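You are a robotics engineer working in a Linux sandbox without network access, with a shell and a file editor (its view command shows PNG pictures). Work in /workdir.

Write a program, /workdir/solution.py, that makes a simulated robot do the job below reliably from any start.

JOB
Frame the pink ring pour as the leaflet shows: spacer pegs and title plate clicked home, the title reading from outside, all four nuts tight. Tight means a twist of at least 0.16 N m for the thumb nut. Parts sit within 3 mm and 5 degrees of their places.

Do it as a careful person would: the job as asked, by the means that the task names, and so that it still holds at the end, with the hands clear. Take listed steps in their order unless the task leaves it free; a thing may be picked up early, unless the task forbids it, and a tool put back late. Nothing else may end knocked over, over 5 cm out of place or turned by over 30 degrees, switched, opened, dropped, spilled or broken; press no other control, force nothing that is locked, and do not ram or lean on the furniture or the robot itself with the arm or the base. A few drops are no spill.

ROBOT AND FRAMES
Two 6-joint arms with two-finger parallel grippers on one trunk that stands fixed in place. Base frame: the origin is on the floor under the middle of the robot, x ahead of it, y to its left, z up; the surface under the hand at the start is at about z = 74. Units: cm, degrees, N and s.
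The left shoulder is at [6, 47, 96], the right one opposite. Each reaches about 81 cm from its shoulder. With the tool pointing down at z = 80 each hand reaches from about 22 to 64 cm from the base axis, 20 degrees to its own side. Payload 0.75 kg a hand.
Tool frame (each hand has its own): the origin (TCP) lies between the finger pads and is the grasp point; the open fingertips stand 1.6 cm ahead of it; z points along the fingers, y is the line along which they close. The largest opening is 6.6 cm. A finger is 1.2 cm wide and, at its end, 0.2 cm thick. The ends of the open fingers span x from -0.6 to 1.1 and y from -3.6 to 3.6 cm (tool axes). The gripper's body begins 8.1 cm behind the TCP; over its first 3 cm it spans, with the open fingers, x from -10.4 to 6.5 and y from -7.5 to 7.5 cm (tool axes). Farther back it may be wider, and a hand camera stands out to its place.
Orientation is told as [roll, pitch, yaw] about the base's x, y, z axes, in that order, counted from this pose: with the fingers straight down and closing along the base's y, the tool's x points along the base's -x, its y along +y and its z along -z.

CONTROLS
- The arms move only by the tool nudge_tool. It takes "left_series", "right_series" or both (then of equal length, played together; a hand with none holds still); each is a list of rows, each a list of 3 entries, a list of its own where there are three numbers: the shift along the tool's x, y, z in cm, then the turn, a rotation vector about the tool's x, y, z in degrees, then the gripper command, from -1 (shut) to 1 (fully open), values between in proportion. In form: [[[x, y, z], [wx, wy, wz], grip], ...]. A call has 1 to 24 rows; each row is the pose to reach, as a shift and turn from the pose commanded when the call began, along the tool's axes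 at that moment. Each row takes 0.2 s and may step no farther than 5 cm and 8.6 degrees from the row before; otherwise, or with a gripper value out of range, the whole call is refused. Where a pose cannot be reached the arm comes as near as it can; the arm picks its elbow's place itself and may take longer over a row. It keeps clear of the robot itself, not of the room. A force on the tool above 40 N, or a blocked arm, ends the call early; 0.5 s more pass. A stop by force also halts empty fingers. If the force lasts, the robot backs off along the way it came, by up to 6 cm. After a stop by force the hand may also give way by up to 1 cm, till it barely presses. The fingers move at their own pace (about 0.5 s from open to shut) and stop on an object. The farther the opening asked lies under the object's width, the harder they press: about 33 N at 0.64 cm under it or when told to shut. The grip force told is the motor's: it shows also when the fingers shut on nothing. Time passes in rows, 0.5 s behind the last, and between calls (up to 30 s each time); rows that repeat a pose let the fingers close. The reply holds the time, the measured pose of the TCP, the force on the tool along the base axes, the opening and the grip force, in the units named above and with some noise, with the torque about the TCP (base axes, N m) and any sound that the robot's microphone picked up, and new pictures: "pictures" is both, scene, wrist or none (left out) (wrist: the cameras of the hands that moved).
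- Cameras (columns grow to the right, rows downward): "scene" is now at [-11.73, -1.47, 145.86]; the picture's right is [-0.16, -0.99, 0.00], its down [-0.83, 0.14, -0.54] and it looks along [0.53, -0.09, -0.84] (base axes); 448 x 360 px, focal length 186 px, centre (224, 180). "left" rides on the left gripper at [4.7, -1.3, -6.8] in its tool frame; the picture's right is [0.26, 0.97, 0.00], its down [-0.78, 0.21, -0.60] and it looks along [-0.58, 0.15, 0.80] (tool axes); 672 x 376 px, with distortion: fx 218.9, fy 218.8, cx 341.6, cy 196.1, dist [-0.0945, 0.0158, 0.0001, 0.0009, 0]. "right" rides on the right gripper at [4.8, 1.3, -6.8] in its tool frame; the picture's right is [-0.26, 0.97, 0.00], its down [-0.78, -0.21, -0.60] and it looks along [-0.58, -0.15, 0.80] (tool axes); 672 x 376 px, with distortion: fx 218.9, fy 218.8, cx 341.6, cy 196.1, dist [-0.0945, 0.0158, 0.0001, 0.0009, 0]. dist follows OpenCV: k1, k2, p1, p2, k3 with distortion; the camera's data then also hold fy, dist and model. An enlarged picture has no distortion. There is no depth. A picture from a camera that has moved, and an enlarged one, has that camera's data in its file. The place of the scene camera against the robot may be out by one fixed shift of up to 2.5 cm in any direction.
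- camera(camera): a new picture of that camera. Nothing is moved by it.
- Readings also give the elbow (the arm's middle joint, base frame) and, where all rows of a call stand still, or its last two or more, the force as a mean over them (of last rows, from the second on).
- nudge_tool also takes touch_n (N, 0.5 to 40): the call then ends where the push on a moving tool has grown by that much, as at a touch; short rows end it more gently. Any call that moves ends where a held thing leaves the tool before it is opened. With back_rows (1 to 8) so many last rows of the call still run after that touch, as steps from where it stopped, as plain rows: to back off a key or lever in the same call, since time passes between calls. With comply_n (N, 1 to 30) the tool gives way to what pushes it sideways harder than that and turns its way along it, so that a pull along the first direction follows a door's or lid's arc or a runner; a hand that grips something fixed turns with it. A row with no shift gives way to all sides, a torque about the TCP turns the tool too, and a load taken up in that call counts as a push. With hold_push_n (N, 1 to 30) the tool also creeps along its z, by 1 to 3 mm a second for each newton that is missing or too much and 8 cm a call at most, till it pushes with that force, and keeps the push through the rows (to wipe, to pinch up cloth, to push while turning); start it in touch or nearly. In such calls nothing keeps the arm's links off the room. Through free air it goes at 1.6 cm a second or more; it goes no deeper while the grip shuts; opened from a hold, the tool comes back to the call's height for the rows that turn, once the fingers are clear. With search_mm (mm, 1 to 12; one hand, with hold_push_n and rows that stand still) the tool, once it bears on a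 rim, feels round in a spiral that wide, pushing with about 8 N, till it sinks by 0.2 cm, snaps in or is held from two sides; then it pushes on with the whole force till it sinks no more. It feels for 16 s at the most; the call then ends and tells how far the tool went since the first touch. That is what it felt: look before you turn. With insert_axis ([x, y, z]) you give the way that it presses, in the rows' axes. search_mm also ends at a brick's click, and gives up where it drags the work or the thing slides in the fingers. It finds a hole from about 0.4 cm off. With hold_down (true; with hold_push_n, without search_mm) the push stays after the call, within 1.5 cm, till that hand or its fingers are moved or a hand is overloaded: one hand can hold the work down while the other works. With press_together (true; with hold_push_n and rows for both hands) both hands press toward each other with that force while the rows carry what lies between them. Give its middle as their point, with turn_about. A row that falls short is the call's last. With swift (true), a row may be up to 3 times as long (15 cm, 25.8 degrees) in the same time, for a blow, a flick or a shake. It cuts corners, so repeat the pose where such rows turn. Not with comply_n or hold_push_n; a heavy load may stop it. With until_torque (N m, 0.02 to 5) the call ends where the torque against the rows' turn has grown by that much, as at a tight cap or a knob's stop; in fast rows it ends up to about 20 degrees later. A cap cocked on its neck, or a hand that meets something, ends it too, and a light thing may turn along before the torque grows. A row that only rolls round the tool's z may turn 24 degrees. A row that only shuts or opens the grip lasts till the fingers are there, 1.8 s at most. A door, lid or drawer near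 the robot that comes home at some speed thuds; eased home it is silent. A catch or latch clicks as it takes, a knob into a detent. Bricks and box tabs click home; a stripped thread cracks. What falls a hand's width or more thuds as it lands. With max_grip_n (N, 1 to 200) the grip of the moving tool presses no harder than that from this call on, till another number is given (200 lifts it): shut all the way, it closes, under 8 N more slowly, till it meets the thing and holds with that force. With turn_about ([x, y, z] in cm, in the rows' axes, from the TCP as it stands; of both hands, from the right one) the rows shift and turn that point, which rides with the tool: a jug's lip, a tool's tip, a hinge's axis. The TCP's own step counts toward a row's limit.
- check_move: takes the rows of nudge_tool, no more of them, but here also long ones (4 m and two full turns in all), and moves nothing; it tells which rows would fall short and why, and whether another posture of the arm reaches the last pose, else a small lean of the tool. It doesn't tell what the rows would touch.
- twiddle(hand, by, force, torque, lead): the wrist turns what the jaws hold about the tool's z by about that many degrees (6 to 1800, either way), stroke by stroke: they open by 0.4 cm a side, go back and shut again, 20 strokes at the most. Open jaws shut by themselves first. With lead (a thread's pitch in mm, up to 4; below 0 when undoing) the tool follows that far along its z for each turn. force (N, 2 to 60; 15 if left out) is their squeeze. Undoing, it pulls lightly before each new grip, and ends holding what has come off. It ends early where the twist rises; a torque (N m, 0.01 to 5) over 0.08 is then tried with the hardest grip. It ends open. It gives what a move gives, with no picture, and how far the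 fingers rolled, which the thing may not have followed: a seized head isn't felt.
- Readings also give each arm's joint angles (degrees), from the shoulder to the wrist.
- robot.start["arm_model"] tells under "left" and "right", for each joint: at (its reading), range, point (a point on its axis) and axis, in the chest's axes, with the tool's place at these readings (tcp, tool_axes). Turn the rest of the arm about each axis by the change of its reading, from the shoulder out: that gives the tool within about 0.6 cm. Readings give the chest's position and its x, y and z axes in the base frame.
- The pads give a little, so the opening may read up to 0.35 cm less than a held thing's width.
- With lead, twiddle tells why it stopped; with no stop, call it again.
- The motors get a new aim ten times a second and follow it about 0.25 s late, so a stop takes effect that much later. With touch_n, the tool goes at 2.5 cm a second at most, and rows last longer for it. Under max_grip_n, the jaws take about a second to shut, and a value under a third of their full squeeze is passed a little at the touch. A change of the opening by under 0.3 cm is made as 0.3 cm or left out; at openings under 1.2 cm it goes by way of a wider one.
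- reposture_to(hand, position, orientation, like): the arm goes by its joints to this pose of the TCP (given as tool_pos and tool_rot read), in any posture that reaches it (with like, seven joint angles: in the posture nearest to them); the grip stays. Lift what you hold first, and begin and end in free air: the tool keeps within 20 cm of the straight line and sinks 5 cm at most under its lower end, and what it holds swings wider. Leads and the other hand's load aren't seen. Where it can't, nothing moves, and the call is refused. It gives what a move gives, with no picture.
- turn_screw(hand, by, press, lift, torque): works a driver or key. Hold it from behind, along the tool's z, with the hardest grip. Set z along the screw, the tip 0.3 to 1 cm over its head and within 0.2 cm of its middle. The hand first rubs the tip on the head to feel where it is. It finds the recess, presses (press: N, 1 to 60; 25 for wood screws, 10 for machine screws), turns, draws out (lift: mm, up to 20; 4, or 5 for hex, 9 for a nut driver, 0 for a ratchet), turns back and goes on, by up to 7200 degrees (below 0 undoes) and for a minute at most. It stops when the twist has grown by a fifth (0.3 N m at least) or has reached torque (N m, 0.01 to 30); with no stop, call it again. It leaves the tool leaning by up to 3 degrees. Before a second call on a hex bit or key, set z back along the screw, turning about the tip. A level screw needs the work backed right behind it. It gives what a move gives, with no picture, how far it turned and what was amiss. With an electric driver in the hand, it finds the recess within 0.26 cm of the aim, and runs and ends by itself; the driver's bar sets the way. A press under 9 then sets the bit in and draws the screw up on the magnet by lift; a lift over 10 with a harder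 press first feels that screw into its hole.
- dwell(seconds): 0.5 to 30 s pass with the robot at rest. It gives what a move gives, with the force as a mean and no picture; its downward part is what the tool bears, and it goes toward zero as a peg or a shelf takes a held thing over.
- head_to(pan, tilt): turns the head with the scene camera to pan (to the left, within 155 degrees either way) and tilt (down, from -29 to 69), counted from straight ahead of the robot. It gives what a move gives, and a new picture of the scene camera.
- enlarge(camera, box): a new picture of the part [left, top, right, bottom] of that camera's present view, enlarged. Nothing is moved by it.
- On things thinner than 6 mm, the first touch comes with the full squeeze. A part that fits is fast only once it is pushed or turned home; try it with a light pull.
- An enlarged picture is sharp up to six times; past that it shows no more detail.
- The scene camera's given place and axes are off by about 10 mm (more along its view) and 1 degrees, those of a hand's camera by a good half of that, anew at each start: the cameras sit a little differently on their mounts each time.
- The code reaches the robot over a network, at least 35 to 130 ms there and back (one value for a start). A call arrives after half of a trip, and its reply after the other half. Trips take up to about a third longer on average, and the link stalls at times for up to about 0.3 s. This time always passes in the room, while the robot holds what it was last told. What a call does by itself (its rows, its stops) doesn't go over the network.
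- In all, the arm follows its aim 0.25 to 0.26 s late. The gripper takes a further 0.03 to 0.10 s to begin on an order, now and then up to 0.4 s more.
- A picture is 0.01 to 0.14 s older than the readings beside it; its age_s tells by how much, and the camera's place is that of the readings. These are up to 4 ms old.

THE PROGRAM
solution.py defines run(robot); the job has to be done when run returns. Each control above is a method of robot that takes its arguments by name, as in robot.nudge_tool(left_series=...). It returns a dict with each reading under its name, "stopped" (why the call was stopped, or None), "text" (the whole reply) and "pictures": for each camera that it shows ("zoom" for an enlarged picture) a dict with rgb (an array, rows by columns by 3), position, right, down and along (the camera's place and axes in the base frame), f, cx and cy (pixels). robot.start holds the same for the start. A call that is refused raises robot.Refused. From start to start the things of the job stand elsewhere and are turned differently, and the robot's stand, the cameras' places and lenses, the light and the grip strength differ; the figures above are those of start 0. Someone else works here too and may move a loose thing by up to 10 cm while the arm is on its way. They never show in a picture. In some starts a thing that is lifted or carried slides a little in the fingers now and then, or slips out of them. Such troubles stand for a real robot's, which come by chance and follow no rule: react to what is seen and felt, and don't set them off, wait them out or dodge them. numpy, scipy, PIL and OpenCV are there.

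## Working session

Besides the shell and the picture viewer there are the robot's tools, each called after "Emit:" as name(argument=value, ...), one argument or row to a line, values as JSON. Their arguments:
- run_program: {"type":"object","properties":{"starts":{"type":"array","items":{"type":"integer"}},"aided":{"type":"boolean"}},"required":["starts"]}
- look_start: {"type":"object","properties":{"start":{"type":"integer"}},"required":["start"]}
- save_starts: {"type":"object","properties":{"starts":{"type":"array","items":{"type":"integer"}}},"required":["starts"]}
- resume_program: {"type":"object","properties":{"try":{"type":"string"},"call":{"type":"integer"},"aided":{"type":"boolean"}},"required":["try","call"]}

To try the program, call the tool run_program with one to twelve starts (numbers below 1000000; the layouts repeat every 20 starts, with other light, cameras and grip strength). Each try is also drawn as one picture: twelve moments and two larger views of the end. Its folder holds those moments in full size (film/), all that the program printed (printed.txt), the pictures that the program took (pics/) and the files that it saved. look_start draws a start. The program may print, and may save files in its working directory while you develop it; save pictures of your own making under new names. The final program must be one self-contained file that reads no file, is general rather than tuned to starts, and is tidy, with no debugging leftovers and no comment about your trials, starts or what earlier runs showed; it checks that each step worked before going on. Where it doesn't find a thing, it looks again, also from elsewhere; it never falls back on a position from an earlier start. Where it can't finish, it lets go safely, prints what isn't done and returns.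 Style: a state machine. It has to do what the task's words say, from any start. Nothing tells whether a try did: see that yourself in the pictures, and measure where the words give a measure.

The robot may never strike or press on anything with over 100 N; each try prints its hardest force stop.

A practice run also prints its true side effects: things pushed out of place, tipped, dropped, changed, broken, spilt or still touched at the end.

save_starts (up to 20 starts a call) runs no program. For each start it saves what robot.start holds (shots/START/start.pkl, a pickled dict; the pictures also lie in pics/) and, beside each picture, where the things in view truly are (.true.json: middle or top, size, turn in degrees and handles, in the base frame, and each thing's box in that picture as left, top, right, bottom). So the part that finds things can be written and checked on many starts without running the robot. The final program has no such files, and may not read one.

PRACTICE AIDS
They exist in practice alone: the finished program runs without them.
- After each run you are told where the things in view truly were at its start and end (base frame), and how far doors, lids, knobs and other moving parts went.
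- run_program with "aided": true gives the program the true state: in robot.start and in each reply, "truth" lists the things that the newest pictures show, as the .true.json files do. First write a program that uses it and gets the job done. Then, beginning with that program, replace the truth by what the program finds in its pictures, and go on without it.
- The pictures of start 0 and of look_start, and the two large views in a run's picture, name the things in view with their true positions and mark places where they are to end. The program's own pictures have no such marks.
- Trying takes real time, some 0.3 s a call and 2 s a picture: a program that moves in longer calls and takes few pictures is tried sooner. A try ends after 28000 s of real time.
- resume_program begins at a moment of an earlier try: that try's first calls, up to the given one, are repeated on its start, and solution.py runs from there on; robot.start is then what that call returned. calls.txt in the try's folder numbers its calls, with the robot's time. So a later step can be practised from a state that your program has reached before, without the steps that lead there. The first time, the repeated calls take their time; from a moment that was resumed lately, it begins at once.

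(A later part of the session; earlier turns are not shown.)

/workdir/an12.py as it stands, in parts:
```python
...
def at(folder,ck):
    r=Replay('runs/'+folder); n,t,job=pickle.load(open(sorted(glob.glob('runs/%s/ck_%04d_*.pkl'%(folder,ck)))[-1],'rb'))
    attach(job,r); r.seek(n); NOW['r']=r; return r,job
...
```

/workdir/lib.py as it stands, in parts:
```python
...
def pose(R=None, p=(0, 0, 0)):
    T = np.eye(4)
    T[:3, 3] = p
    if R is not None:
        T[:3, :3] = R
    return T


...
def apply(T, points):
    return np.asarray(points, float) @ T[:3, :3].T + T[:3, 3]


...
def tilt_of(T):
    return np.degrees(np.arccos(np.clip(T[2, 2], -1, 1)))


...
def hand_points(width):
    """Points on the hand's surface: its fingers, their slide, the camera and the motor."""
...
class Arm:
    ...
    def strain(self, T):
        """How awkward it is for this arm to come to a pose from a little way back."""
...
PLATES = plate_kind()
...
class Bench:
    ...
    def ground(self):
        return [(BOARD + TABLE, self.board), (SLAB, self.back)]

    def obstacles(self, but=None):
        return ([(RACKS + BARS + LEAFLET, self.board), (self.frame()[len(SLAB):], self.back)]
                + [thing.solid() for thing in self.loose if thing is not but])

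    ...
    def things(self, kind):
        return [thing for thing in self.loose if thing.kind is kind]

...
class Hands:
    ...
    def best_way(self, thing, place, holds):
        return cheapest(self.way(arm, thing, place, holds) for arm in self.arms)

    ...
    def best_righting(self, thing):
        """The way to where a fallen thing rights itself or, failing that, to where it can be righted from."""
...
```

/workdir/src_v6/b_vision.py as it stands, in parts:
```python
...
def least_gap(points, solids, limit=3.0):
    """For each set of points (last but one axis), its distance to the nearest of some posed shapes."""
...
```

```bash
cd /workdir && python3 - <<'E'
import cv2,numpy as np
fs=['0288','0318','0363','1021','1063','1096']
ims=[cv2.resize(cv2.imread('runs/055_start74/f_%s_ex0.jpg'%f),(480,400)) for f in fs]
cv2.imwrite('v/a.png',np.vstack([np.hstack(ims[:3]),np.hstack(ims[3:])]))
E
cat src/h_hands.py
```

```text
# ---------------------------------------------------------------------------- taking and setting down

CARRY_HEIGHT = 85.5


class Way:
    """How an arm takes a thing and where it brings it: a tool pose, and the pose of the thing at the end."""

    def __init__(self, cost, arm, thing, width, pick, target):
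        self.cost, self.arm, self.thing, self.width, self.pick, self.target = cost, arm, thing, width, pick, target


def cheapest(ways):
    return min(filter(None, ways), key=lambda way: way.cost, default=None)


class Hands:
    """The skills that all parts need: choosing a grip, taking a part, and bringing it over its place.

    One hand works at a time. `arm` is that one, `thing` what it holds, and `held` that thing's pose in the tool.
    `failures` are tool poses at which something went wrong, so that the next try is made in another way.
    """

    def __init__(self, arms, bench):
        self.arms, self.bench, self.arm = arms, bench, arms[0]
        self.thing, self.held, self.failures = None, None, []

    # choosing

    def doubt(self, T):
        """A cost for the failures at or near a tool pose."""
        tip = T @ shift(*TIP)
        return sum(1 + 3 * (angle_between(T, F) < 35) for F in self.failures if distance(tip, F @ shift(*TIP)) < 2.5)

    @contextmanager
    def trying(self, T):
        """Count a setback in what follows as a failure at this tool pose."""
        self.failures.append(T)
        yield
        self.failures.pop()

    def costs(self, arm, tools, width, thing):
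        """The cost of each of some tool poses: awkward joints, and fingers close to other things."""
        costs, spare = np.array([arm.strain(T) for T in tools]), thing.kind.spare
        usable = np.flatnonzero(costs < np.inf)
        if len(usable):
            hand = np.r_[hand_points(width + spare), hand_points(width)[:12]]
            points = np.array([apply(tools[i], hand) for i in usable])
            gap = least_gap(points, self.bench.obstacles(thing), spare - 0.3)
            floor = least_gap(points, self.bench.ground(), 0.3)
            crowding = 12 * (spare - 0.3 - gap) ** 2 + 8 * (0.3 - floor)
            costs[usable] += np.where((gap < -0.15) | (floor < -0.05), np.inf, crowding)
            costs[usable] += [self.doubt(tools[i]) for i in usable]
        return costs

    def way(self, arm, thing, place, holds):
        """The best way for this arm to bring a thing to a place (None: only to take it), if there is one."""
        kind, best = thing.kind, None
        for own_cost, width, hold in sorted(holds, key=lambda hold: hold[0]):
            limit = best.cost if best else np.inf
            if own_cost > limit:
                break
            picks = [thing.pose @ spin @ hold for spin in kind.turns]
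            costs = self.costs(arm, picks, width, thing) + [angle_between(arm.goal, T) / 200 for T in picks]
            cost, pick, target = own_cost + costs.min(), picks[costs.argmin()], None
            if place is not None and cost < limit:
                costs = self.costs(arm, [shift(z=0.2) @ place @ spin @ hold for spin in kind.turns], width, thing)
                cost += costs.min()
                target = place @ kind.turns[costs.argmin()] @ hold @ inverse(pick) @ thing.pose
            if cost < limit:
                best = Way(cost, arm, thing, width, pick, target)
        return best

    def best_way(self, thing, place, holds):
        return cheapest(self.way(arm, thing, place, holds) for arm in self.arms)

    def best_spot(self, thing, place=None):
        """Where to put a thing down so that it is out of the way, and easily brought to a place from there."""
        kind, best = thing.kind, (np.inf, None)
        first = self.best_way(thing, None, kind.holds)
        if first is None:
            return best
        arms = [first.arm]
        if place is not None:
            arms.append(min(self.arms, key=lambda arm: arm.stretch(place @ holding(UP))))

        def bother(T):
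            reaches = [np.hypot(*(T[:3, 3] - arm.shoulder)[:2]) for arm in arms]
            return sum((reach / 50) ** 4 for reach in reaches) + distance(T, thing.pose) / 40

        for tried, spot in enumerate(sorted(self.bench.free_spots(thing), key=bother)[:40]):
            if tried >= 24 // len(kind.turns) + 2 and best[0] < 8:
                break
            there = self.best_way(thing, spot, kind.holds)
            onward = there and self.best_way(Thing(kind, spot), place, kind.mounting)
            if onward and max(there.cost, onward.cost) < best[0]:
                best = max(there.cost, onward.cost), spot
        return best

    def best_righting(self, thing):
        """The way to where a fallen thing rights itself or, failing that, to where it can be righted from."""
        kind, spots = thing.kind, sorted(self.bench.free_spots(thing), key=lambda T: distance(T, thing.pose))
        spots = spots[:len(spots) // 2 + 1:len(spots) * len(kind.righting[0]) // 64 + 1]

        def way(thing, spots, stage):
            return cheapest(self.best_way(thing, spot @ T, kind.rolling) for spot in spots for T in kind.righting[stage]
                            if stage == 0 or way(Thing(kind, spot @ T), [spot], stage - 1))

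        return next(filter(None, (way(thing, spots, stage) for stage in range(len(kind.righting)))), None)

    def needs_righting(self, thing):
        """Whether a thing has fallen over, or lies so awkwardly that it can only be taken like a fallen one."""
        if thing.has_fallen() or not (thing.remembered and thing.kind.rolling):
            return thing.has_fallen()
        return self.best_way(thing, None, thing.kind.holds) is None and self.best_righting(thing) is not None

    # looking

    def use(self, arm):
        """Get the other arm out of the way."""
        self.arm = arm
        for other in self.arms:
            if other is not arm:
                other.park()

    def go(self, goal, height=CARRY_HEIGHT):
        self.arm.travel(goal, height if distance(self.arm.goal, goal) > 4 else 0, rest=3)

    def look_from(self, point, away, arms=None):
        """Bring a hand's camera to see a point, with the tool `away` from it."""
        options = []
        for arm in arms or self.arms:
            outward = heading(point - arm.shoulder)
            for tilt in (0, 12, 24, 36):
                for spin in range(-90, 91, 30):
                    R = lean(outward, tilt) @ rot_z(outward + spin) @ TOOL_DOWN
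                    T = pose(R, point - away * R[:, 2])
                    options.append((arm.strain(T) + tilt / 12 + self.doubt(T) + 2 * (arm is not self.arm), arm, T))
        cost, arm, T = min(options, key=lambda option: option[0])
        if cost == np.inf:
            raise Setback("no hand can look there")
        self.use(arm)
        self.go(T)
        return arm.look()

    def view(self, wide, thing):
        if not thing.kind.small:
            return [wide]
        return [wide, self.arm.look_closer(wide, thing.pose[:3, 3], thing.kind.size + 1.5)]

    def confirm(self, thing, wide):
        """Find how a thing lies, in a hand's picture, and keep that in mind. Tells whether it is there at all."""
        fit = examine(thing, self.view(wide, thing), self.bench.screens(thing))
        thing.remembered = fit.quality >= SURE and not self.bench.is_mounted(Thing(thing.kind, fit.pose))
        if thing.remembered:
            thing.pose = fit.pose
        else:
            self.bench.refuted.append(Thing(thing.kind, thing.pose))
        return thing.remembered

    def look_for(self, kinds, point):
        """Look round a point with a hand, and list the things of some kinds that were not known yet."""
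        bench = self.bench
        for arm in self.arms:
            arm.set_opening(WIDEST)
        wide = self.look_from(point, 10)
        for thing in bench.spot_things([wide]) + bench.spot_on_frame([wide]):
            if thing.kind in kinds and bench.is_new(thing) and self.confirm(thing, wide) and bench.is_new(thing):
                bench.loose.append(thing)

    # taking

    def fetch(self, thing, place, holds):
        """Take a thing so that it can be brought to a place. Gives its pose there, or None if no hand can do that."""
        way = self.best_way(thing, place, holds)
        for looks in range(3):
            if way is None:
                break
            self.use(way.arm)
            self.arm.set_opening(min(way.width + thing.kind.spare + 1, WIDEST))
            with self.trying(way.pick):
                self.go(way.pick @ shift(z=-6))
                if not self.confirm(thing, self.arm.look()):
                    raise Setback(f"the {thing.kind.name} is not where it was seen")
            before, way = way, self.best_way(thing, place, holds)
            thing.remembered = way is None
            if way and way.arm is before.arm and (looks == 2 or angle_between(before.pick, way.pick) < 20):
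                self.arm.set_opening(way.width + thing.kind.spare)
                if angle_between(before.pick, way.pick) > 8:
                    self.go(way.pick @ shift(z=-4))
                self.grasp(way.pick, way.width, thing.kind.name)
                held = inverse(self.arm.tool()) @ thing.pose
                if thing.kind.small:
                    held[1, 3] = (inverse(way.pick) @ thing.pose)[1, 3]  # the fingers centre it
                self.lift(thing, held, shift(z=2) @ way.pick)
                return way.target
        return None

    def reach_round(self, goal, name):
        self.arm.move(goal @ shift(z=-1.7), 1.2, rest=2)
        if self.arm.line_up(goal, axis=-goal[:3, 2], tolerance=0.12, spin_tolerance=2) > 0.45:
            self.arm.move(goal @ shift(z=-2), 0.8)
            raise Setback(f"the fingers do not get down round the {name}")

    def shut_on(self, width, name):
        self.arm.open_to(0)
        if abs(self.arm.width - width + 0.12) > 0.3:
            raise Setback(f"the fingers missed the {name}")

    def grasp(self, goal, width, name):
        with self.trying(goal):
            self.reach_round(goal, name)
            self.shut_on(width, name)

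    def lift(self, thing, held, goal):
        self.thing, self.held, thing.remembered = thing, held, False
        self.bench.loose.remove(thing)
        self.arm.move(goal, 0.9)

    def check_hold(self, view):
        """See how the thing sits in the fingers. Tells whether it could be seen there."""
        thing, kind = self.thing, self.thing.kind

        def likelihood(fit):
            return fit.quality - np.linalg.norm((fit.pose - thing.pose)[:3, 3]) / 4

        fit = max((Fit(view[-1:] if kind.small else view, kind.shape, thing.pose, kind.held, reaches)
                   for reaches in ((12, 8, 5, 3, 3), (6, 4, 3, 3))), key=likelihood)
        if fit.quality < 0.65:
            fit = max(fit, examine(thing, view, (), 3 * np.array(kind.held)), key=likelihood)
        if fit.quality >= 0.5:
            thing.pose, self.held = fit.pose, inverse(view[0].tool) @ fit.pose
        return fit.quality >= 0.5

    # bringing

    def carry(self, target, height):
        """Carry the thing to a height over its target. Gives the hand's view of it."""
        clear = CARRY_HEIGHT + (2.5 if self.thing.kind is PAINTINGS else 0)
        self.go(shift(z=height) @ target @ inverse(self.held), clear)
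        self.thing.pose = self.arm.tool() @ self.held
        return self.view(self.arm.look(), self.thing)

    def hover(self, place, height):
        """Carry the thing to above a place on the frame and measure both afresh. Gives the target and the view."""
        bench = self.bench
        for _ in range(2):
            expected = bench.back
            view = self.carry(expected @ place, height)
            overhead = bench.locate(self.arm, view[0], [self.thing.solid()])
            if near(expected, bench.back, 1.5, 5):
                break
        if not self.check_hold(view if self.thing.kind.small else view + overhead):
            raise Setback(f"the {self.thing.kind.name} is not to be seen in the fingers")
        return bench.seen_back @ place, view

    def height_over(self, target):
        """How far the fingertips are above where they will be when the thing is at its target."""
        return apply(self.arm.tool(), TIP)[2] - apply(target @ inverse(self.held), TIP)[2]

    def bring(self, target, height, step=0.5):
        """Move the held thing to a height over its target."""
        self.arm.move(shift(z=height) @ target @ inverse(self.held), step, rest=2)

    def line_up(self, target, height, point=(0, 0, 0), spin_tolerance=1.5):
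        """Ease the held thing down to a height over its target, with one point of it right over its place."""
        self.bring(target, max(self.height_over(target) - 0.35, height + 0.3))
        self.arm.line_up(shift(z=height) @ target @ inverse(self.held), apply(self.held, point),
                         spin_tolerance=spin_tolerance)

    def feel_down(self, target, until, rubbing):
        """Lower the held thing to a height over its target, and rub it about where it catches. Gives its height."""
        arm, height, stuck = self.arm, self.height_over(target), 0
        while height > until and stuck < 3:
            if rubbing or stuck:
                arm.rub(0.35 + 0.15 * stuck, 0.35)
            else:
                arm.move(shift(z=-0.5) @ arm.goal, 0.2, rest=1)
            before, height = height, self.height_over(target)
            stuck = stuck + 1 if height > before - 0.17 else 0
        return height

    def let_go(self):
        arm, spare = self.arm, self.thing.kind.spare
        self.thing = None
        if arm.brace.any():
            arm.push(np.zeros(3), rest=0)
        arm.open_to(arm.width + spare + 0.1)
        arm.withdraw()

    def set_down(self, target):
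        thing = self.thing
        self.check_hold(self.carry(target, 1.4))
        self.line_up(target, 0.25, spin_tolerance=5)
        self.bring(target, -0.3, 0.25)
        self.let_go()
        thing.pose = target
        self.bench.loose.append(thing)

    def put_down(self):
        """Set the held thing on the nearest free spot that its present hold allows, at worst from a little above."""
        thing, arm = self.thing, self.arm
        spots = self.bench.free_spots(thing)
        spots.sort(key=lambda T: distance(T, arm.goal) + 9 * arm.stretch(T @ holding(UP)))
        for height, most in ((0, 5), (0.6, 9), (1.3, np.inf)):
            for spot in spots:
                targets = [shift(z=height) @ spot @ spin for spin in thing.kind.turns]
                costs = self.costs(arm, [shift(z=0.2) @ T @ inverse(self.held) for T in targets], arm.width, thing)
                if costs.min() < most:
                    return self.set_down(targets[costs.argmin()])
        raise Setback(f"there is no room for the {thing.kind.name}")
```

View /workdir/v/a.png

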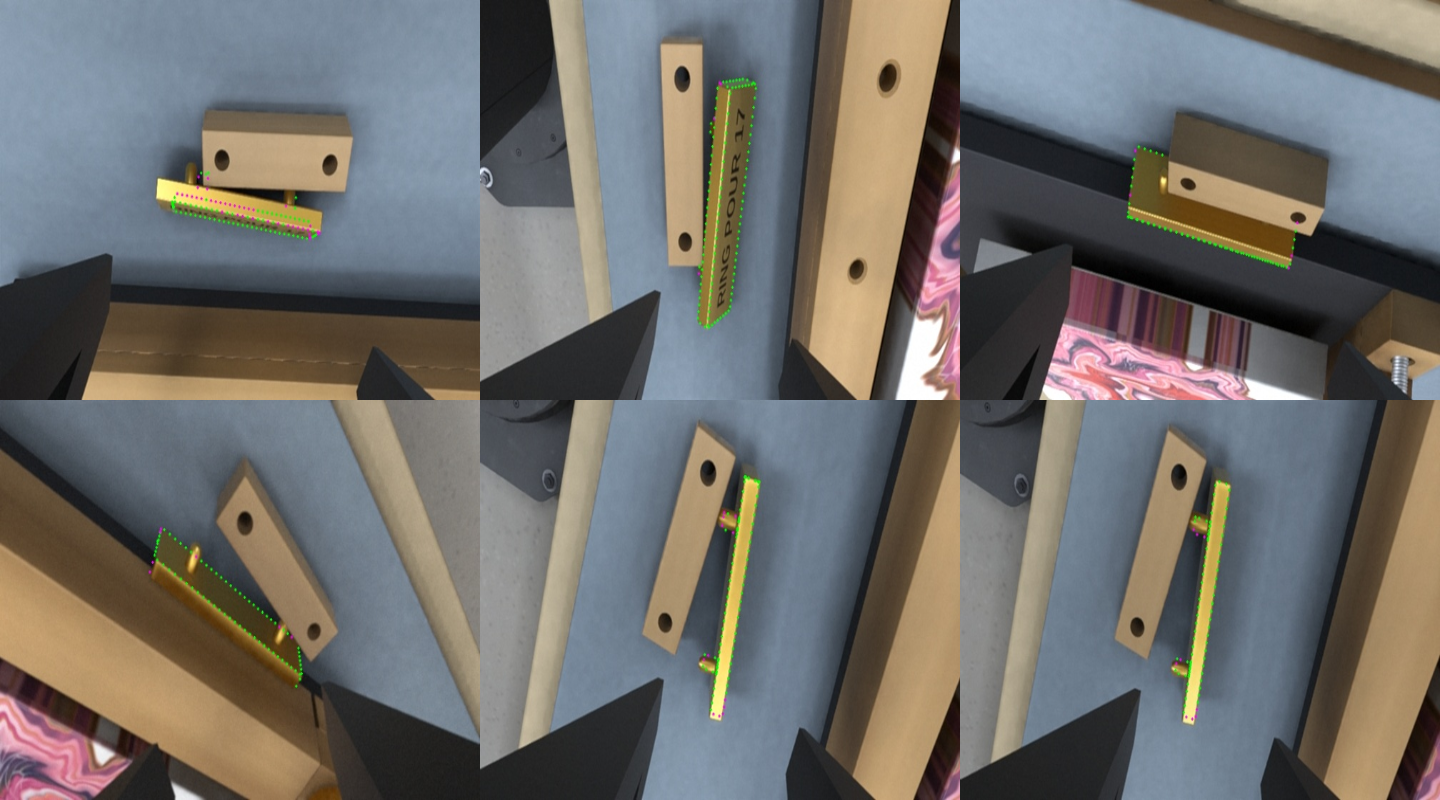

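```bash
cd /workdir && sed -n 1,75p src/c_arm.py; grep -n "def holding" -A8 src/*.py; grep -n "title plate" runs/048_start54/out.txt | grep -v survey | cut -c1-200 | head -20; cat src/i_turning.py
```

```text
# ---------------------------------------------------------------------------- arms

LIMITS = np.array([[-170, 170], [-100, 67], [21, 174], [-170, 170], [-100, 122], [-170, 170]])
FRICTION = np.array([0.21, 0.72, 0.33, 0.08, 0.08, 0.18])
STIFFNESS = np.array([350.0, 370, 350, 90, 100, 90])  # N cm for each degree
UPPER_ARM, FOREARM, HAND = np.array([6.0, 0, 30]), 30.0, 20.0
WIDEST = 6.6
TIP = np.array([0.25, 0.0, 1.6])
FINGER = np.array([(x, y, z) for z, xs, ys in ((1.65, (-0.3, 0.85), (0, 0.2)), (-4.0, (-2.5, 2.5), (0.5, 2.5)),
                                                (-5.5, (-2.9, 2.9), (0.65, 2.8)), (-7.3, (-2.1, 2.1), (0.7, 2.8)))
                   for x in xs for y in ys])
SLIDE = Box((-2.1, -7.6, -10.2), (2.1, 7.6, -7.3))
HOUSING = Box((-10.5, -3.5, -24), (7, 3.5, -6.5))
MOTOR = np.array([(-10.4, 0, -10.3), (-10.4, 0, -16.3)])  # the second point: with the hand drawn back


def hand_solids(width):
    return [Hull((FINGER + [0, width / 2, 0]) * [1, side, 1]) for side in (-1, 1)] + [SLIDE]


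def hand_points(width):
    """Points on the hand's surface: its fingers, their slide, the camera and the motor."""
    points = []
    for z in (1.6, 1.1, 0.5, -0.2, -1, -1.8, -2.6, -3.3, -4):
        share = (1.65 - z) / 5.65
        for x in np.linspace(-0.3 - 2.2 * share, 0.85 + 1.65 * share, 3 + int(4 * share)):
            points += [(x, side * (width / 2 + y), z) for side in (-1, 1) for y in (0.5 * share, 0.2 + 2.3 * share)]
    for xs, ys, z in (((-2.1, 0, 2.1), np.linspace(-7.6, 7.6, 13), -7.3), ((4, 5.2, 6.5), np.linspace(-3, 3, 6), -6.5),
                      ((-10.4, -8, -6), (-2, 0, 2), -10.3)):
        points += [(x, y, z) for x in xs for y in ys]
    return np.array(points)


def holding(point, spin=0.0, tilt=0.0):
    """The tool pose that has its fingertips round a point, leaning about the line along which they close."""
    R = rot_z(spin) @ rot_y(-tilt) @ TOOL_DOWN
    return pose(R, point - R @ TIP)


class Arm:
    """One arm, moved in true poses: its joints' zero errors, sag and friction are made up for."""

    def __init__(self, robot, name):
        self.robot, self.name, self.side = robot, name, 1 if name == "right" else -1
        self.shoulder = np.array([6.0, -47.0 * self.side, 96.0])
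        self.offsets, self.camera_error = np.zeros(6), np.eye(4)
        self.mounts = []  # the camera's pose in the tool, as told by each picture and the reading before it
        self.play, self.trim, self.brace = np.zeros((3, 6))
        self.grip, self.aim, self.synced, self.heard = 1.0, None, False, []
        self._read(robot.start)
        self.goal = self.tool()

    # kinematics

    def _chain(self, q):
        swing = rot_z(self.side * q[0])
        elbow = self.shoulder + swing @ rot_y(q[1]) @ UPPER_ARM
        forearm = swing @ rot_y(q[1] + q[2])
        roll = forearm @ rot_z(self.side * q[3])
        return elbow, elbow + FOREARM * forearm[:, 2], forearm, roll, roll @ rot_y(q[4]) @ rot_z(self.side * q[5])

    def forward(self, q):
        _, wrist, _, _, R = self._chain(q)
        return pose(R, wrist + HAND * R[:, 2])

    def backward(self, T, flipped=False):
        """The joints for a tool pose. Beyond its reach the arm points at the pose, stretched out."""
        wrist = T[:3, 3] - HAND * T[:3, 2] - self.shoulder
        upper, crook = np.linalg.norm(UPPER_ARM), np.arctan2(UPPER_ARM[0], UPPER_ARM[2])
        bend = np.arccos(np.clip((wrist @ wrist - upper ** 2 - FOREARM ** 2) / (2 * upper * FOREARM), -1, 1))
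        lift = (np.arctan2(np.hypot(wrist[0], wrist[1]), wrist[2]) - crook
                - np.arctan2(FOREARM * np.sin(bend), upper + FOREARM * np.cos(bend)))
        lift, elbow = np.degrees([lift, bend + crook])
        M, f = (rot_z(heading(wrist)) @ rot_y(lift + elbow)).T @ T[:3, :3], -1 if flipped else 1
        return np.array([self.side * heading(wrist), lift, elbow, self.side * heading(f * M[:2, 2]),
src/c_arm.py:34:def holding(point, spin=0.0, tilt=0.0):
src/c_arm.py-35-    """The tool pose that has its fingertips round a point, leaning about the line along which they close."""
src/c_arm.py-36-    R = rot_z(spin) @ rot_y(-tilt) @ TOOL_DOWN
src/c_arm.py-37-    return pose(R, point - R @ TIP)
src/c_arm.py-38-
src/c_arm.py-39-
src/c_arm.py-40-class Arm:
src/c_arm.py-41-    """One arm, moved in true poses: its joints' zero errors, sag and friction are made up for."""
src/c_arm.py-42-
129:  best_spot 3.6s title plate 2.36 [ 31.01  15.49  75.65 179.41   0.  ]
130:  examine title plate #268 q 0.05 [ 33.79   2.94  74.75 161.78  52.57] (was [ 33.08   2.57  75.65 166.08   0.  ]) 2.3s
131:make_room: the title plate is not where it was seen
141:  best_spot 3.7s title plate 6.16 [ 30.98  12.5   75.65 179.39   0.  ]
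142:  examine title plate #283 q 0.99 [ 33.37   2.65  75.4  171.66  53.72] (was [ 33.08   2.58  75.65 166.06   0.  ]) 0.2s
659:  best_spot 0.0s title plate inf None
660:  examine title plate #1061 q 0.04 [ 31.55   3.71  75.62 179.37  19.57] (was [ 33.37   2.65  75.4  171.66  53.72]) 2.3s
661:relay: no title plate can be brought to its seat
688:  examine title plate #1097 q 0.93 [34.04  4.47 75.21 36.84 89.8 ] (was [33.49  4.39 75.65 10.49  0.  ]) 1.6s
691:  examine title plate #1102 q 0.97 [33.92  4.46 75.29 18.51 90.13] (was [34.04  4.47 75.21 36.84 89.8 ]) 0.2s
694:  examine title plate #1108 q 0.98 [ 33.97   4.49  75.23 124.37  89.85] (was [33.92  4.46 75.29 18.51 90.13]) 0.2s
706:  examine title plate #1138 q 1.00 [31.33 31.85 75.35  0.7  40.16] (was [31.38 31.41 75.65 -0.61  0.  ]) 0.2s
707:  examine title plate #1142 q 1.00 [31.28 31.8  75.46 -0.18 40.98] (was [31.33 31.85 75.35  0.7  40.16]) 0.2s
720:  examine title plate #1174 q 1.00 [ 45.94  14.86  78.99 -78.88   1.82] (was [ 46.    14.86  78.93 -79.1    0.42]) 0.2s
721:  measured #1174 title plate [-0.02 -0.05  0.07  0.22  2.21] fast False
727:  examine title plate #1195 q 0.99 [ 46.14  14.86  78.93 -79.25   1.03] (was [ 46.    14.82  78.94 -79.09   0.06]) 0.2s
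728:  measured #1195 title plate [-0.01  0.14 -0.01 -0.16  1.01] fast True
# ---------------------------------------------------------------------------- turning the frame

class Turner:
    """The frame's far side is out of reach, so the frame is turned on the board by one of its mounted rails."""

    def __init__(self, hands):
        self.hands, self.bench = hands, hands.bench
        self.dead_ends = []  # places of seats to which no part could be brought
        self.tried = []  # where the frame was to be brought since a seat was last filled

    def seat_cost(self, seat, back, fetching):
        """How awkward it is to fill a seat while the frame lies at `back`. `fetching` has each arm's cost for that."""
        best = np.inf
        for arm, fetch in zip(self.hands.arms, fetching):
            if arm.stretch(back @ seat.pose @ holding(UP)) < 6:
                tools = [(cost, back @ seat.pose @ spin @ hold) for cost, _, hold in seat.kind.mounting
                         for spin in seat.kind.turns]
                best = min(best, fetch + min(cost + arm.strain(T) + arm.stretch(T) for cost, T in tools))
        return best

    def fetching(self, kind):
        """What it costs each arm to get a part of some kind, at worst by way of the other arm."""
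        ways = [cheapest(self.hands.way(arm, thing, None, kind.mounting) for thing in self.bench.things(kind))
                for arm in self.hands.arms]
        return [min(way.cost / 2 if way else np.inf, 4 + kind.size / 8) for way in ways]

    def plan(self, seats):
        """The frame pose from which to fill the next of some seats, and that seat. A second one in reach counts too."""
        bench, options = self.bench, []
        fetching = {kind: self.fetching(kind) for kind in {seat.kind for seat in seats}}
        stations = [bench.station(yaw_of(bench.home) + yaw) for yaw in range(0, 360, 15)]
        stations += [bench.drawn_out(T, *way) for T in stations for way in ((130, 8), (-130, 8), (-100, 14))]
        for back in [bench.back] + (stations + [bench.home] if self.handles() else []):
            costs = np.array([self.seat_cost(seat, back, fetching[seat.kind]) for seat in seats])
            costs += [4 * sum(near(back @ seat.pose, T, 2.5, 15) for T in self.dead_ends) for seat in seats]
            swing = wrap(yaw_of(back) - yaw_of(bench.back))
            effort = 2.5 + abs(swing) / 90 + 0.1 * (swing > 0) + distance(back, stations[0]) / 10
            effort += 2 * sum(near(back, T, 2, 10) for T in self.tried)
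            second = np.minimum(np.sort(costs)[1:2], 4).sum() / 2
            options.append((costs.min() + second + effort * (back is not bench.back), back, seats[costs.argmin()]))
        return min(options, key=lambda option: option[0])[1:]

    def handles(self):
        return [seat for seat in LOWER_SEATS + UPPER_SEATS if not self.bench.open_seats([seat])]

    def route(self, goal):
        """Poses of the frame, close together, from where it is to a goal."""
        start, poses = self.bench.back, []
        stations = [self.bench.station(yaw_of(T)) for T in (start, goal)] if angle_between(start, goal) > 10 else []
        corners = [start] + [T for T in stations if not near(T, start, 0.9, 1)] + [goal]
        for a, b in zip(corners, corners[1:]):
            n = int(max(distance(a, b) / 0.7, angle_between(a, b) / 4)) + 1
            poses += [between(a, b, (i + 1) / n) for i in range(n)]
        return poses

    def in_the_way(self):
        """The things that the turning frame would hit, but for those that were looked for there in vain."""
        return [thing for thing in self.bench.loose if self.bench.sweep_gap(thing.kind, thing.pose) < 0.1
                and sum(distance(thing.pose, T @ shift(*TIP)) < 2.5 for T in self.hands.failures) < 2]

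    def _best_grip(self, route):
        """The arm, the rail and the hold (in the frame's axes) that get farthest along a route, and how far that is."""
        bench, best = self.bench, (-np.inf, None)
        for seat in self.handles():
            if seat.kind is DRILLED_RAILS and not bench.open_seats([PLATE_SEAT]):
                holds = [hold for hold in seat.kind.holds if abs(apply(hold[2], TIP)[0]) > 4]
            else:
                holds = seat.kind.holds
            grips = [(cost, seat.pose @ spin @ hold) for cost, _, hold in holds for spin in seat.kind.turns]
            for arm in self.hands.arms:
                costs = self.hands.costs(arm, [bench.back @ grip for _, grip in grips], 2.4, Thing(seat.kind, None))
                for (own_cost, grip), cost in zip(grips, costs):
                    n = 0
                    while cost < np.inf and n < len(route) and arm.slack(route[n] @ grip) > 9:
                        n += 1
                    score = 0.6 * n + 4 * (n == len(route)) - cost - own_cost / 2
                    if n > 1 and score > best[0]:
                        best = score, arm, seat, grip, n
        if best[1] is None:
            raise Setback("no hand can turn the frame")
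        return best[1:]

    def _lead(self, poses):
        """Lead the gripped frame through a few poses. Tells whether it followed.

        The rail twists between the fingers, so the hold is taken afresh from where the head last saw the frame.
        """
        arm, bench = self.hands.arm, self.bench
        path = [T @ inverse(bench.back) @ arm.goal for T in poses]
        if min(map(arm.slack, path)) < 3:
            return False
        carried = inverse(arm.tool()) @ bench.back
        arm.follow(path, rest=1)
        bench.back = levelled(arm.tool() @ carried, bench.home[2, 3])
        bench.watch(arm)
        return near(bench.back, poses[-1], 2.6, 12) and arm.width < 2.65

    def drag(self, goal):
        """Take the frame toward a goal, as far as one grip allows."""
        hands, bench, route = self.hands, self.bench, self.route(goal)
        arm, seat, grip, count = self._best_grip(route)
        hands.use(arm)
        arm.set_opening(2.4 + seat.kind.spare)
        hands.go(bench.back @ grip @ shift(z=-4))
        expected = bench.back
        bench.locate(arm, arm.look())
        if not near(expected, bench.back, 1.5, 5):
            return
        hands.grasp(bench.seen_back @ grip, 2.4, "rail")
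        arm.move(shift(z=0.25) @ arm.goal)
        cuts = [0, *range(2, count, 4), count]
        if all(self._lead(route[a:b]) for a, b in zip(cuts, cuts[1:])):
            for _ in range(2):
                if not near(bench.back, route[count - 1], 0.6, 2.5):
                    self._lead([between(bench.back, route[count - 1], share) for share in (0.5, 1)])
        along = seat.pose[:3, 0]
        slip = (apply(inverse(bench.back) @ arm.tool(), TIP) - apply(grip, TIP)) @ along
        arm.move(bench.back @ shift(*slip * along + seat.outward(0.45)) @ grip, 0.5, rest=1)
        arm.open_to(2.4 + seat.kind.spare)
        arm.withdraw(4)
        bench.watch(arm)
```

```bash
cd /workdir && sed -n 195,301p src/b_vision.py; cat > an63.py <<'E'
from an12 import *
import sys
for ck in (318,363,1027,1063):
    r,job=at('055_start74',ck); h,b=job.hands,job.bench
    t=b.things(PLATES)[0]; print(ck,t.pose[:3,3].round(2),tilt_of(t.pose),t.remembered,b.board[2,3],len(h.failures))
    for name,holds in (('holds',t.kind.holds),('rolling',t.kind.rolling)):
        for arm in h.arms:
            rows=[]
            for c,w,H in holds:
                T=t.pose@H; s=arm.strain(T)
                if s<np.inf:
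                    pts=apply(T,np.r_[hand_points(w+.8),hand_points(w)[:12]])[None]
                    g=[least_gap(pts,[o],.5)[0] for o in b.obstacles(t)[:2]]
                    rows.append((round(s,1),w,round(180-tilt_of(T)),np.round(g,2).tolist(),round(least_gap(pts,b.ground(),.3)[0],2)))
            print(' ',name,arm.name,rows)
    print(' way',h.best_way(t,None,t.kind.holds),h.best_way(t,None,t.kind.rolling),h.best_righting(t))
E
python3 an63.py | sed 's/np.float64//g'
```

```text
class Outline:
    """The visible edge points of a shape in one picture, with their inward normals in pixels."""

    def __init__(self, picture, shape, T, others=()):
        eye = apply(inverse(T), picture.camera[:3, 3])
        rows = [solid.edges(eye) for solid in shape]
        owner = np.concatenate([np.full(len(r), i) for i, r in enumerate(rows)])
        rows = np.concatenate(rows)
        self.kept = picture.unblocked(apply(T, rows[:, :3]), others)
        for i, solid in enumerate(shape):
            self.kept &= ~solid.hides(rows[:, :3], eye) | (owner == i)
        rows, self.owner = rows[self.kept], owner[self.kept]
        self.picture, self.points = picture, rows[:, :3]
        self.pixels = picture.pixels(apply(T, self.points))
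        self.along = unit(picture.pixels(apply(T, self.points + 0.01 * rows[:, 3:6])) - self.pixels)
        normals = self.along[:, ::-1] * [-1, 1]
        middles = np.array([solid.middle for solid in shape])[self.owner]
        inward = picture.pixels(apply(T, self.points + 0.01 * unit(middles - self.points))) - self.pixels
        self.normals = normals * np.where((normals * inward).sum(1) < 0, -1, 1)[:, None]
        lit_from_above = T[2, 2] > 0.5
        self.tones = np.array([solid.tone or (0, 0, 0) for solid in shape])[self.owner] * rows[:, 6:] * lit_from_above

    def strength(self, steps):
        """How strong colour steps are, with little credit for those that go against a solid's tone."""
        return np.linalg.norm(steps, axis=-1) * np.where((steps * self.tones[:, None]).sum(-1) < 0, 0.1, 1)

    def seek(self, reach):
        """Find, within `reach` pixels of each point, the edge that it belongs to."""
        offsets = np.arange(-reach - 2, reach + 2.1, 0.5)
        line = self.pixels[:, None] + offsets[None, :, None] * self.normals[:, None]
        values = sum(self.picture.sample(line + k * self.along[:, None]) for k in (-0.7, 0, 0.7)) / 3
        offsets, step = offsets[2:-2], self.strength(values[:, 3:-1] - values[:, 1:-3])
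        inner = step[:, 1:-1]
        peaks = (inner >= step[:, :-2]) & (inner > step[:, 2:])
        score = peaks * np.sqrt(np.minimum(inner, 30)) * np.exp(-0.5 * (offsets[1:-1] / (0.7 * reach)) ** 2)
        best, each = score.argmax(1) + 1, np.arange(len(score))
        a, b, c = step[each, best - 1], step[each, best], step[each, best + 1]
        found = offsets[best] + np.clip(0.25 * (a - c) / np.minimum(a - 2 * b + c, -1e-6), -0.3, 0.3)
        self.found = self.pixels + found[:, None] * self.normals
        self.weights = np.where(score.max(1) > 0, np.clip((b - 2) / 5, 0, 1), 0)

    def misses(self, T):
        return ((self.picture.pixels(apply(T, self.points)) - self.found) * self.normals).sum(1)


class Fit:
    """The pose of a shape that best matches the edges in some pictures.

    `freedom` tells how far the pose may stray from the guess: three shifts and three turns in its own axes.
    `quality` is the share of the visible outline that lies on an edge.
    """

    def __init__(self, pictures, shape, guess, freedom, reaches=(8, 5, 3, 2, 2), others=()):
        stiffness, x = np.diag(1 / np.array(freedom, float) ** 2), np.zeros(6)
        self.pose, self.quality, self.count, self.outlines = guess, 0.0, 0, []
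        for reach in reaches:
            outlines = [Outline(picture, shape, guess @ twist(x), others) for picture in pictures]
            outlines = [outline for outline in outlines if len(outline.points)]
            if sum(len(outline.points) for outline in outlines) < 8:
                return
            for outline in outlines:
                outline.seek(reach)
            trust = np.concatenate([outline.weights for outline in outlines])

            def misses(change):
                T = guess @ twist(change)
                return np.concatenate([outline.misses(T) for outline in outlines])

            miss = misses(x)
            slopes = np.stack([(misses(x + 1e-3 * axis) - miss) / 1e-3 for axis in np.eye(6)], 1)
            for _ in range(5):
                weights = trust / (1 + (miss / (0.3 * reach)) ** 2) ** 2
                normal = slopes.T @ (slopes * weights[:, None]) + stiffness
                step = -np.linalg.solve(normal, slopes.T @ (weights * miss) + stiffness @ x)
                x, miss = x + step, miss + slopes @ step
        self.pose, self.outlines, self.spread = guess @ twist(x), outlines, np.linalg.inv(normal)
        self.matched = (abs(miss) < 1.2) & (trust > 0.3)
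        self.owner = np.concatenate([outline.owner for outline in outlines])
        self.quality, self.count = self.matched.mean(), len(miss)


def best_fit(fits):
    return max(fits, key=lambda fit: fit.quality, default=None)


def slide_to_edges(picture, shape, guess, reach, others=(), keep_level=True):
    """Shift a guess by up to `reach` pixels to where its outline covers the strongest edges."""
    outline = Outline(picture, shape, guess, others)
    if len(outline.points) < 8:
        return guess
    stride = max(2.0, reach / 32)
    image = cv2.GaussianBlur(picture.smooth, (0, 0), 0.75 * stride)
    steps = np.arange(-reach, reach + 1, stride)
    offsets = np.stack(np.meshgrid(steps, steps), -1).reshape(-1, 2)
    places = outline.pixels[:, None] + offsets[None]
    slopes = sum(picture.sample(places, cv2.Sobel(image, -1, 1 - k, k) / 8) * outline.normals[:, None, k:k + 1]
                 for k in (0, 1))
    offset = offsets[np.minimum(outline.strength(slopes), 6).mean(0).argmax()]
    middle = apply(guess, outline.points.mean(0))
    goal = picture.pixels(middle) + offset
    if keep_level:
        return shift(*(picture.on_level(goal, middle[2]) - middle)) @ guess
    eye = picture.camera[:3, 3]
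    swing = turn(np.degrees(np.cross(unit(middle - eye), picture.rays(goal))))
    return pose(swing, eye - swing @ eye) @ guess


318 [33.37  2.54 75.45] 53.30858127463848 True 74.5837481684177 4
  holds left [((1.9), 5.8, 5, [0.5, 0.21], (0.3)), ((2.5), 5.8, 13, [0.5, -0.2], (0.3)), ((3.1), 5.8, 21, [0.5, -0.53], (0.3)), ((2.0), 5.8, 21, [0.5, -0.75], (0.3)), ((1.4), 5.8, 13, [0.5, -0.32], (0.3)), ((0.9), 5.8, 5, [0.5, 0.05], (0.3))]
  holds right [((2.6), 5.8, 5, [0.5, 0.21], (0.3)), ((2.1), 5.8, 5, [0.5, 0.05], (0.3))]
  rolling left [((2.9), 5.8, 2, [0.31, 0.5], (0.3)), ((0.6), 5.8, 2, [0.27, 0.5], (0.3)), ((0.4), 5.8, 12, [0.18, 0.5], (0.3)), ((0.4), 5.8, 22, [0.04, 0.5], (0.29)), ((0.7), 5.8, 32, [0.03, 0.5], (0.19)), ((2.2), 5.8, 42, [0.02, 0.5], (0.11))]
  rolling right [((2.6), 5.8, 2, [0.31, 0.5], (0.3)), ((1.8), 5.8, 2, [0.27, 0.5], (0.3)), ((1.7), 5.8, 12, [0.18, 0.5], (0.3)), ((1.7), 5.8, 22, [0.04, 0.5], (0.29)), ((1.8), 5.8, 32, [0.03, 0.5], (0.19)), ((2.2), 5.8, 42, [0.02, 0.5], (0.11))]
 way <lib.Way object at 0x7f3e5405a660> <lib.Way object at 0x7f3e53d30a50> <lib.Way object at 0x7f3e6e462360>
363 [32.86  2.98 75.59] 65.03708067923561 True 74.5837481684177 4
  holds left [((2.4), 1.58, 70, [-0.2, 0.5], (-0.55)), ((0.4), 5.8, 17, [0.11, 0.5], (0.09)), ((0.5), 5.8, 25, [0.18, 0.5], (0.07)), ((0.9), 5.8, 33, [0.15, 0.5], (0.08)), ((2.1), 5.8, 41, [0.0, 0.5], (0.11)), ((3.2), 5.8, 49, [0.06, 0.5], (0.13))]
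  holds right [((1.6), 5.8, 17, [0.11, 0.5], (0.09)), ((1.6), 5.8, 25, [0.18, 0.5], (0.07)), ((1.8), 5.8, 33, [0.15, 0.5], (0.08)), ((2.0), 5.8, 41, [0.0, 0.5], (0.11)), ((2.9), 5.8, 49, [0.06, 0.5], (0.13))]
  rolling left [((2.3), 5.8, 1, [0.49, 0.5], (-0.35)), ((2.1), 5.8, 10, [0.5, 0.5], (-0.34)), ((2.8), 5.8, 20, [0.5, 0.5], (-0.3)), ((0.4), 5.8, 10, [0.45, 0.5], (-0.28)), ((0.6), 5.8, 1, [0.45, 0.5], (-0.3)), ((1.1), 5.8, 10, [0.48, 0.5], (-0.29)), ((1.7), 5.8, 20, [0.5, 0.21], (-0.27))]
  rolling right [((2.5), 5.8, 1, [0.49, 0.5], (-0.35)), ((1.7), 5.8, 10, [0.45, 0.5], (-0.28)), ((2.0), 5.8, 1, [0.45, 0.5], (-0.3))]
 way <lib.Way object at 0x7f3e6e4dbc80> None None
1027 [33.42  3.26 75.43] 91.07083736555272 True 74.5837481684177 5
  holds left [((1.8), 5.8, 43, [-0.18, -0.04], (0.04)), ((2.7), 5.8, 51, [-0.11, -0.04], (0.09))]
  holds right [((1.6), 5.8, 43, [-0.18, -0.04], (0.04)), ((2.7), 5.8, 51, [-0.11, -0.04], (0.09))]
  rolling left [((2.5), 5.8, 6, [0.19, -0.98], (-0.28)), ((1.5), 5.8, 4, [0.29, -1.11], (-0.39)), ((1.9), 5.8, 14, [0.39, -0.83], (-0.4)), ((2.5), 5.8, 24, [0.49, -1.08], (-0.42)), ((3.1), 5.8, 34, [0.5, -0.96], (-0.39)), ((1.4), 5.8, 36, [0.13, -0.36], (-0.01)), ((1.1), 5.8, 26, [0.08, -0.45], (-0.1)), ((0.9), 5.8, 16, [0.08, -0.76], (-0.19)), ((0.9), 5.8, 6, [0.18, -1.11], (-0.29)), ((1.0), 5.8, 4, [0.29, -0.98], (-0.38)), ((1.3), 5.8, 14, [0.39, -0.92], (-0.41)), ((1.7), 5.8, 24, [0.5, -1.11], (-0.4)), ((2.3), 5.8, 34, [0.5, -0.89], (-0.41))]
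  rolling right [((2.9), 5.8, 6, [0.19, -0.98], (-0.28)), ((3.2), 5.8, 4, [0.29, -1.11], (-0.39)), ((1.1), 5.8, 36, [0.13, -0.36], (-0.01)), ((0.9), 5.8, 26, [0.08, -0.45], (-0.1)), ((1.1), 5.8, 16, [0.08, -0.76], (-0.19)), ((1.4), 5.8, 6, [0.18, -1.11], (-0.29)), ((2.1), 5.8, 4, [0.29, -0.98], (-0.38))]
 way <lib.Way object at 0x7f3e6e4a88d0> None None
1063 [34.19  3.16 74.39] 83.96182326643941 True 74.5837481684177 6
  holds left [((1.9), 5.8, 37, [0.5, -0.98], (-0.49)), ((3.0), 5.8, 37, [0.5, -1.0], (-0.52))]
  holds right []
  rolling left [((1.4), 5.8, 30, [0.06, -0.69], (-0.48)), ((0.9), 5.8, 21, [-0.08, 0.0], (-0.39)), ((0.6), 5.8, 13, [-0.22, 0.5], (-0.29)), ((0.4), 5.8, 9, [-0.28, 0.5], (-0.3)), ((0.5), 5.8, 14, [-0.1, 0.5], (-0.32)), ((0.7), 5.8, 23, [-0.16, 0.5], (-0.42)), ((1.1), 5.8, 32, [-0.15, 0.5], (-0.52)), ((2.0), 5.8, 42, [-0.32, 0.5], (-0.6)), ((3.2), 5.8, 52, [-0.06, 0.5], (-0.68)), ((2.5), 5.8, 30, [0.06, -0.4], (-0.5)), ((1.9), 5.8, 21, [-0.13, 0.47], (-0.4)), ((1.4), 5.8, 13, [-0.24, 0.5], (-0.3)), ((2.3), 5.8, 9, [-0.28, 0.5], (-0.3))]
  rolling right [((2.1), 5.8, 14, [-0.1, 0.5], (-0.32)), ((1.7), 5.8, 23, [-0.16, 0.5], (-0.42)), ((1.6), 5.8, 32, [-0.15, 0.5], (-0.52)), ((1.7), 5.8, 42, [-0.32, 0.5], (-0.6)), ((2.7), 5.8, 52, [-0.06, 0.5], (-0.68))]
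 way None None None
```

```bash
cd /workdir && grep -h "examine title plate" runs/055_start95/out.txt runs/055_start69/out.txt | cut -c1-160; echo; grep "examine title plate" runs/05[0-5]_start*/out.txt runs/04[7-9]_start*/out.txt | awk '$7<0.68' | cut -c1-170; python3 - <<'E'
import cv2,numpy as np,glob
fs=['95/f_0265','95/f_0280','95/f_0295']
import re
ims=[]
for f,pat in (('055_start95','title plate'),('055_start69','title plate')):
    for l in open('runs/%s/out.txt'%f):
        m=re.match(r'\s+examine title plate #(\d+) q ([\d.]+)',l)
        if m and len(ims)<6 and float(m[2])<.68: ims.append(cv2.resize(cv2.imread('runs/%s/f_%04d_ex0.jpg'%(f,int(m[1]))),(480,400)))
ims+=[ims[0]*0]*(6-len(ims))
cv2.imwrite('v/a.png',np.vstack([np.hstack(ims[:3]),np.hstack(ims[3:])]))
E
```

```text
  examine title plate #265 q 0.01 [35.18  6.65 75.14 28.78 60.94] (was [35.68  7.3  75.77 33.51  0.  ]) 3.0s
  examine title plate #280 q 0.02 [  36.33    9.33   76.13 -154.8    56.11] (was [36.67 10.7  75.77 22.39  0.  ]) 3.1s
  examine title plate #295 q 0.02 [  37.71    4.29   75.56 -121.28   63.65] (was [38.08  5.31 75.77 55.72  0.  ]) 3.1s
  examine title plate #428 q 0.91 [ 36.78   7.61  76.16 -13.1   12.68] (was [ 36.88   7.71  75.77 177.94   0.  ]) 0.2s
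  examine title plate #432 q 1.00 [ 36.86   7.49  76.17 -12.63   9.42] (was [ 36.78   7.61  76.16 -13.1   12.68]) 0.2s
  examine title plate #1124 q 0.91 [ 34.71  16.3   75.78 178.68   2.85] (was [ 34.29  16.21  75.77 176.67   0.  ]) 0.2s
  examine title plate #1160 q 0.91 [ 48.84  10.04  79.25 -92.28   1.88] (was [ 48.71  10.02  79.16 -92.52   0.04]) 0.7s
  examine title plate #1174 q 0.93 [ 48.84  10.04  79.15 -92.48   2.56] (was [ 48.77  10.02  79.17 -92.51   0.04]) 0.2s
  examine title plate #292 q 0.24 [ 36.41   7.73  75.63 -86.24  23.04] (was [36.41  7.65 75.73 88.99  0.  ]) 3.0s
  examine title plate #1249 q 0.89 [ 43.07  13.23  74.38 -68.42 177.01] (was [ 42.2   12.9   75.73 110.39   0.  ]) 1.6s
  examine title plate #1252 q 0.86 [ 42.84  13.05  74.47 -67.98 177.31] (was [ 43.07  13.23  74.38 -68.42 177.01]) 2.5s
  examine title plate #1285 q 0.96 [ 43.8   31.35  74.64 -91.77 179.59] (was [ 43.84  31.38  74.78 -90.72 180.  ]) 1.5s
  examine title plate #1305 q 0.80 [ 43.38  28.52  74.36 -61.86 172.65] (was [ 42.39  27.9   75.73 121.5    0.  ]) 2.6s
  examine title plate #1308 q 0.97 [ 43.15  28.21  74.54 -61.46 178.23] (was [ 43.38  28.52  74.36 -61.86 172.65]) 1.7s
  examine title plate #1339 q 0.89 [ 31.65  17.93  74.44  -1.19 178.03] (was [ 31.67  18.03  74.78  -0.72 180.  ]) 1.8s
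  examine title plate #1365 q 0.99 [ 43.78  27.28  75.37 115.3   90.67] (was [ 43.78  26.88  75.58 -90.72  96.  ]) 0.2s
  examine title plate #1368 q 0.98 [ 43.8   27.27  75.33 147.18  90.38] (was [ 43.78  27.28  75.37 115.3   90.67]) 0.2s
  examine title plate #1394 q 0.94 [ 52.51  29.82  75.3  -47.07  39.74] (was [ 52.21  29.57  75.73 132.61   0.  ]) 0.2s
  examine title plate #1397 q 0.97 [ 52.3   29.6   75.63 -45.8   39.77] (was [ 52.51  29.82  75.3  -47.07  39.74]) 0.2s
  examine title plate #1420 q 0.85 [32.08 10.14 75.25 -0.15 40.13] (was [31.57 10.53 75.73 -0.72  0.  ]) 1.6s
  examine title plate #1424 q 0.82 [32.26 10.26 75.46 -0.65 39.95] (was [32.08 10.14 75.25 -0.15 40.13]) 1.5s
  examine title plate #1446 q 1.00 [31.05  7.32 75.54 -0.74  0.73] (was [31.54  7.53 75.73 -0.72  0.  ]) 0.2s
  examine title plate #1478 q 1.00 [40.32 -7.99 79.06 29.7   0.32] (was [40.39 -8.1  78.97 29.68  0.17]) 0.2s
  examine title plate #1493 q 1.00 [40.41 -8.02 78.95 29.62  1.6 ] (was [40.41 -8.07 78.98 29.73  0.11]) 0.2s

runs/053_start59/out.txt:  examine title plate #986 q 0.04 [36.37 34.35 75.74  2.92 19.59] (was [ 37.59  33.68  75.72 177.67   0.  ]) 2.1s
runs/053_start59/out.txt:  examine title plate #1020 q 0.06 [37.65 34.47 75.78 -1.68 11.04] (was [ 37.79  33.5   75.72 177.66   0.  ]) 2.1s
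runs/053_start59/out.txt:  examine title plate #1057 q 0.06 [37.57 34.32 75.9   0.03 23.79] (was [ 37.6   33.71  75.72 177.66   0.  ]) 1.9s
runs/053_start59/out.txt:  examine title plate #1090 q 0.03 [  38.84   34.34   75.6  -162.13   49.95] (was [ 37.79  33.51  75.72 177.66   0.  ]) 2.2s
runs/053_start59/out.txt:  examine title plate #1124 q 0.02 [37.62 33.67 75.8   0.12 45.21] (was [ 37.6   33.71  75.72 177.66   0.  ]) 2.2s
runs/053_start59/out.txt:  examine title plate #1160 q 0.02 [  39.1    33.98   75.49 -176.82   68.6 ] (was [ 37.59  33.31  75.72 177.67   0.  ]) 2.6s
runs/053_start59/out.txt:  examine title plate #1258 q 0.05 [37.5  34.29 76.07  0.12 23.86] (was [ 37.79  33.5   75.72 177.67   0.  ]) 2.5s
runs/053_start59/out.txt:  examine title plate #1292 q 0.06 [37.53 34.26 76.1   0.12 24.34] (was [ 37.79  33.91  75.72 177.67   0.  ]) 2.6s
runs/053_start59/out.txt:  examine title plate #1327 q 0.02 [37.62 33.43 75.81  0.01 37.15] (was [ 37.61  33.52  75.72 177.67   0.  ]) 2.3s
runs/053_start59/out.txt:  examine title plate #1357 q 0.05 [37.62 34.24 75.76  0.11 22.33] (was [ 37.59  33.51  75.72 177.67   0.  ]) 2.3s
runs/053_start98/out.txt:  examine title plate #1212 q 0.22 [ 47.18  18.04  79.49 -39.03  27.82] (was [ 46.84  18.31  79.58 144.14   0.  ]) 3.1s
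runs/053_start98/out.txt:  examine title plate #1221 q 0.08 [ 65.81  12.25  81.74 138.8   23.45] (was [ 67.5   11.15  79.25 -45.51 162.11]) 3.1s
runs/053_start98/out.txt:  examine title plate #1235 q 0.33 [ 47.18  18.    79.38 -37.92  28.48] (was [ 46.84  18.51  79.58 144.14   0.  ]) 3.0s
runs/053_start98/out.txt:  examine title plate #1239 q 0.04 [53.98 -0.25 78.78 60.11 15.66] (was [55.14 -1.14 79.58 44.14  0.  ]) 2.7s
runs/055_start69/out.txt:  examine title plate #292 q 0.24 [ 36.41   7.73  75.63 -86.24  23.04] (was [36.41  7.65 75.73 88.99  0.  ]) 3.0s
runs/055_start74/out.txt:  examine title plate #288 q 0.05 [ 34.23   2.86  74.1  168.79  51.96] (was [ 33.03   2.73  75.68 165.9    0.  ]) 3.0s
runs/055_start74/out.txt:  examine title plate #303 q 0.03 [33.16  0.69 74.94 45.68 64.21] (was [32.98 -0.67 75.68 10.34  0.  ]) 3.2s
runs/055_start74/out.txt:  examine title plate #1074 q 0.01 [34.72  1.21 75.56 64.51 55.46] (was [35.4   0.72 75.68 54.77  0.  ]) 2.8s
runs/055_start74/out.txt:  examine title plate #1085 q 0.02 [ 31.99   3.57  74.75 -12.15  12.53] (was [ 33.88   6.74  75.68 165.88   0.  ]) 2.7s
runs/055_start95/out.txt:  examine title plate #265 q 0.01 [35.18  6.65 75.14 28.78 60.94] (was [35.68  7.3  75.77 33.51  0.  ]) 3.0s
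runs/055_start95/out.txt:  examine title plate #280 q 0.02 [  36.33    9.33   76.13 -154.8    56.11] (was [36.67 10.7  75.77 22.39  0.  ]) 3.1s
runs/055_start95/out.txt:  examine title plate #295 q 0.02 [  37.71    4.29   75.56 -121.28   63.65] (was [38.08  5.31 75.77 55.72  0.  ]) 3.1s
runs/048_start54/out.txt:  examine title plate #268 q 0.05 [ 33.79   2.94  74.75 161.78  52.57] (was [ 33.08   2.57  75.65 166.08   0.  ]) 2.3s
runs/048_start54/out.txt:  examine title plate #1061 q 0.04 [ 31.55   3.71  75.62 179.37  19.57] (was [ 33.37   2.65  75.4  171.66  53.72]) 2.3s
```

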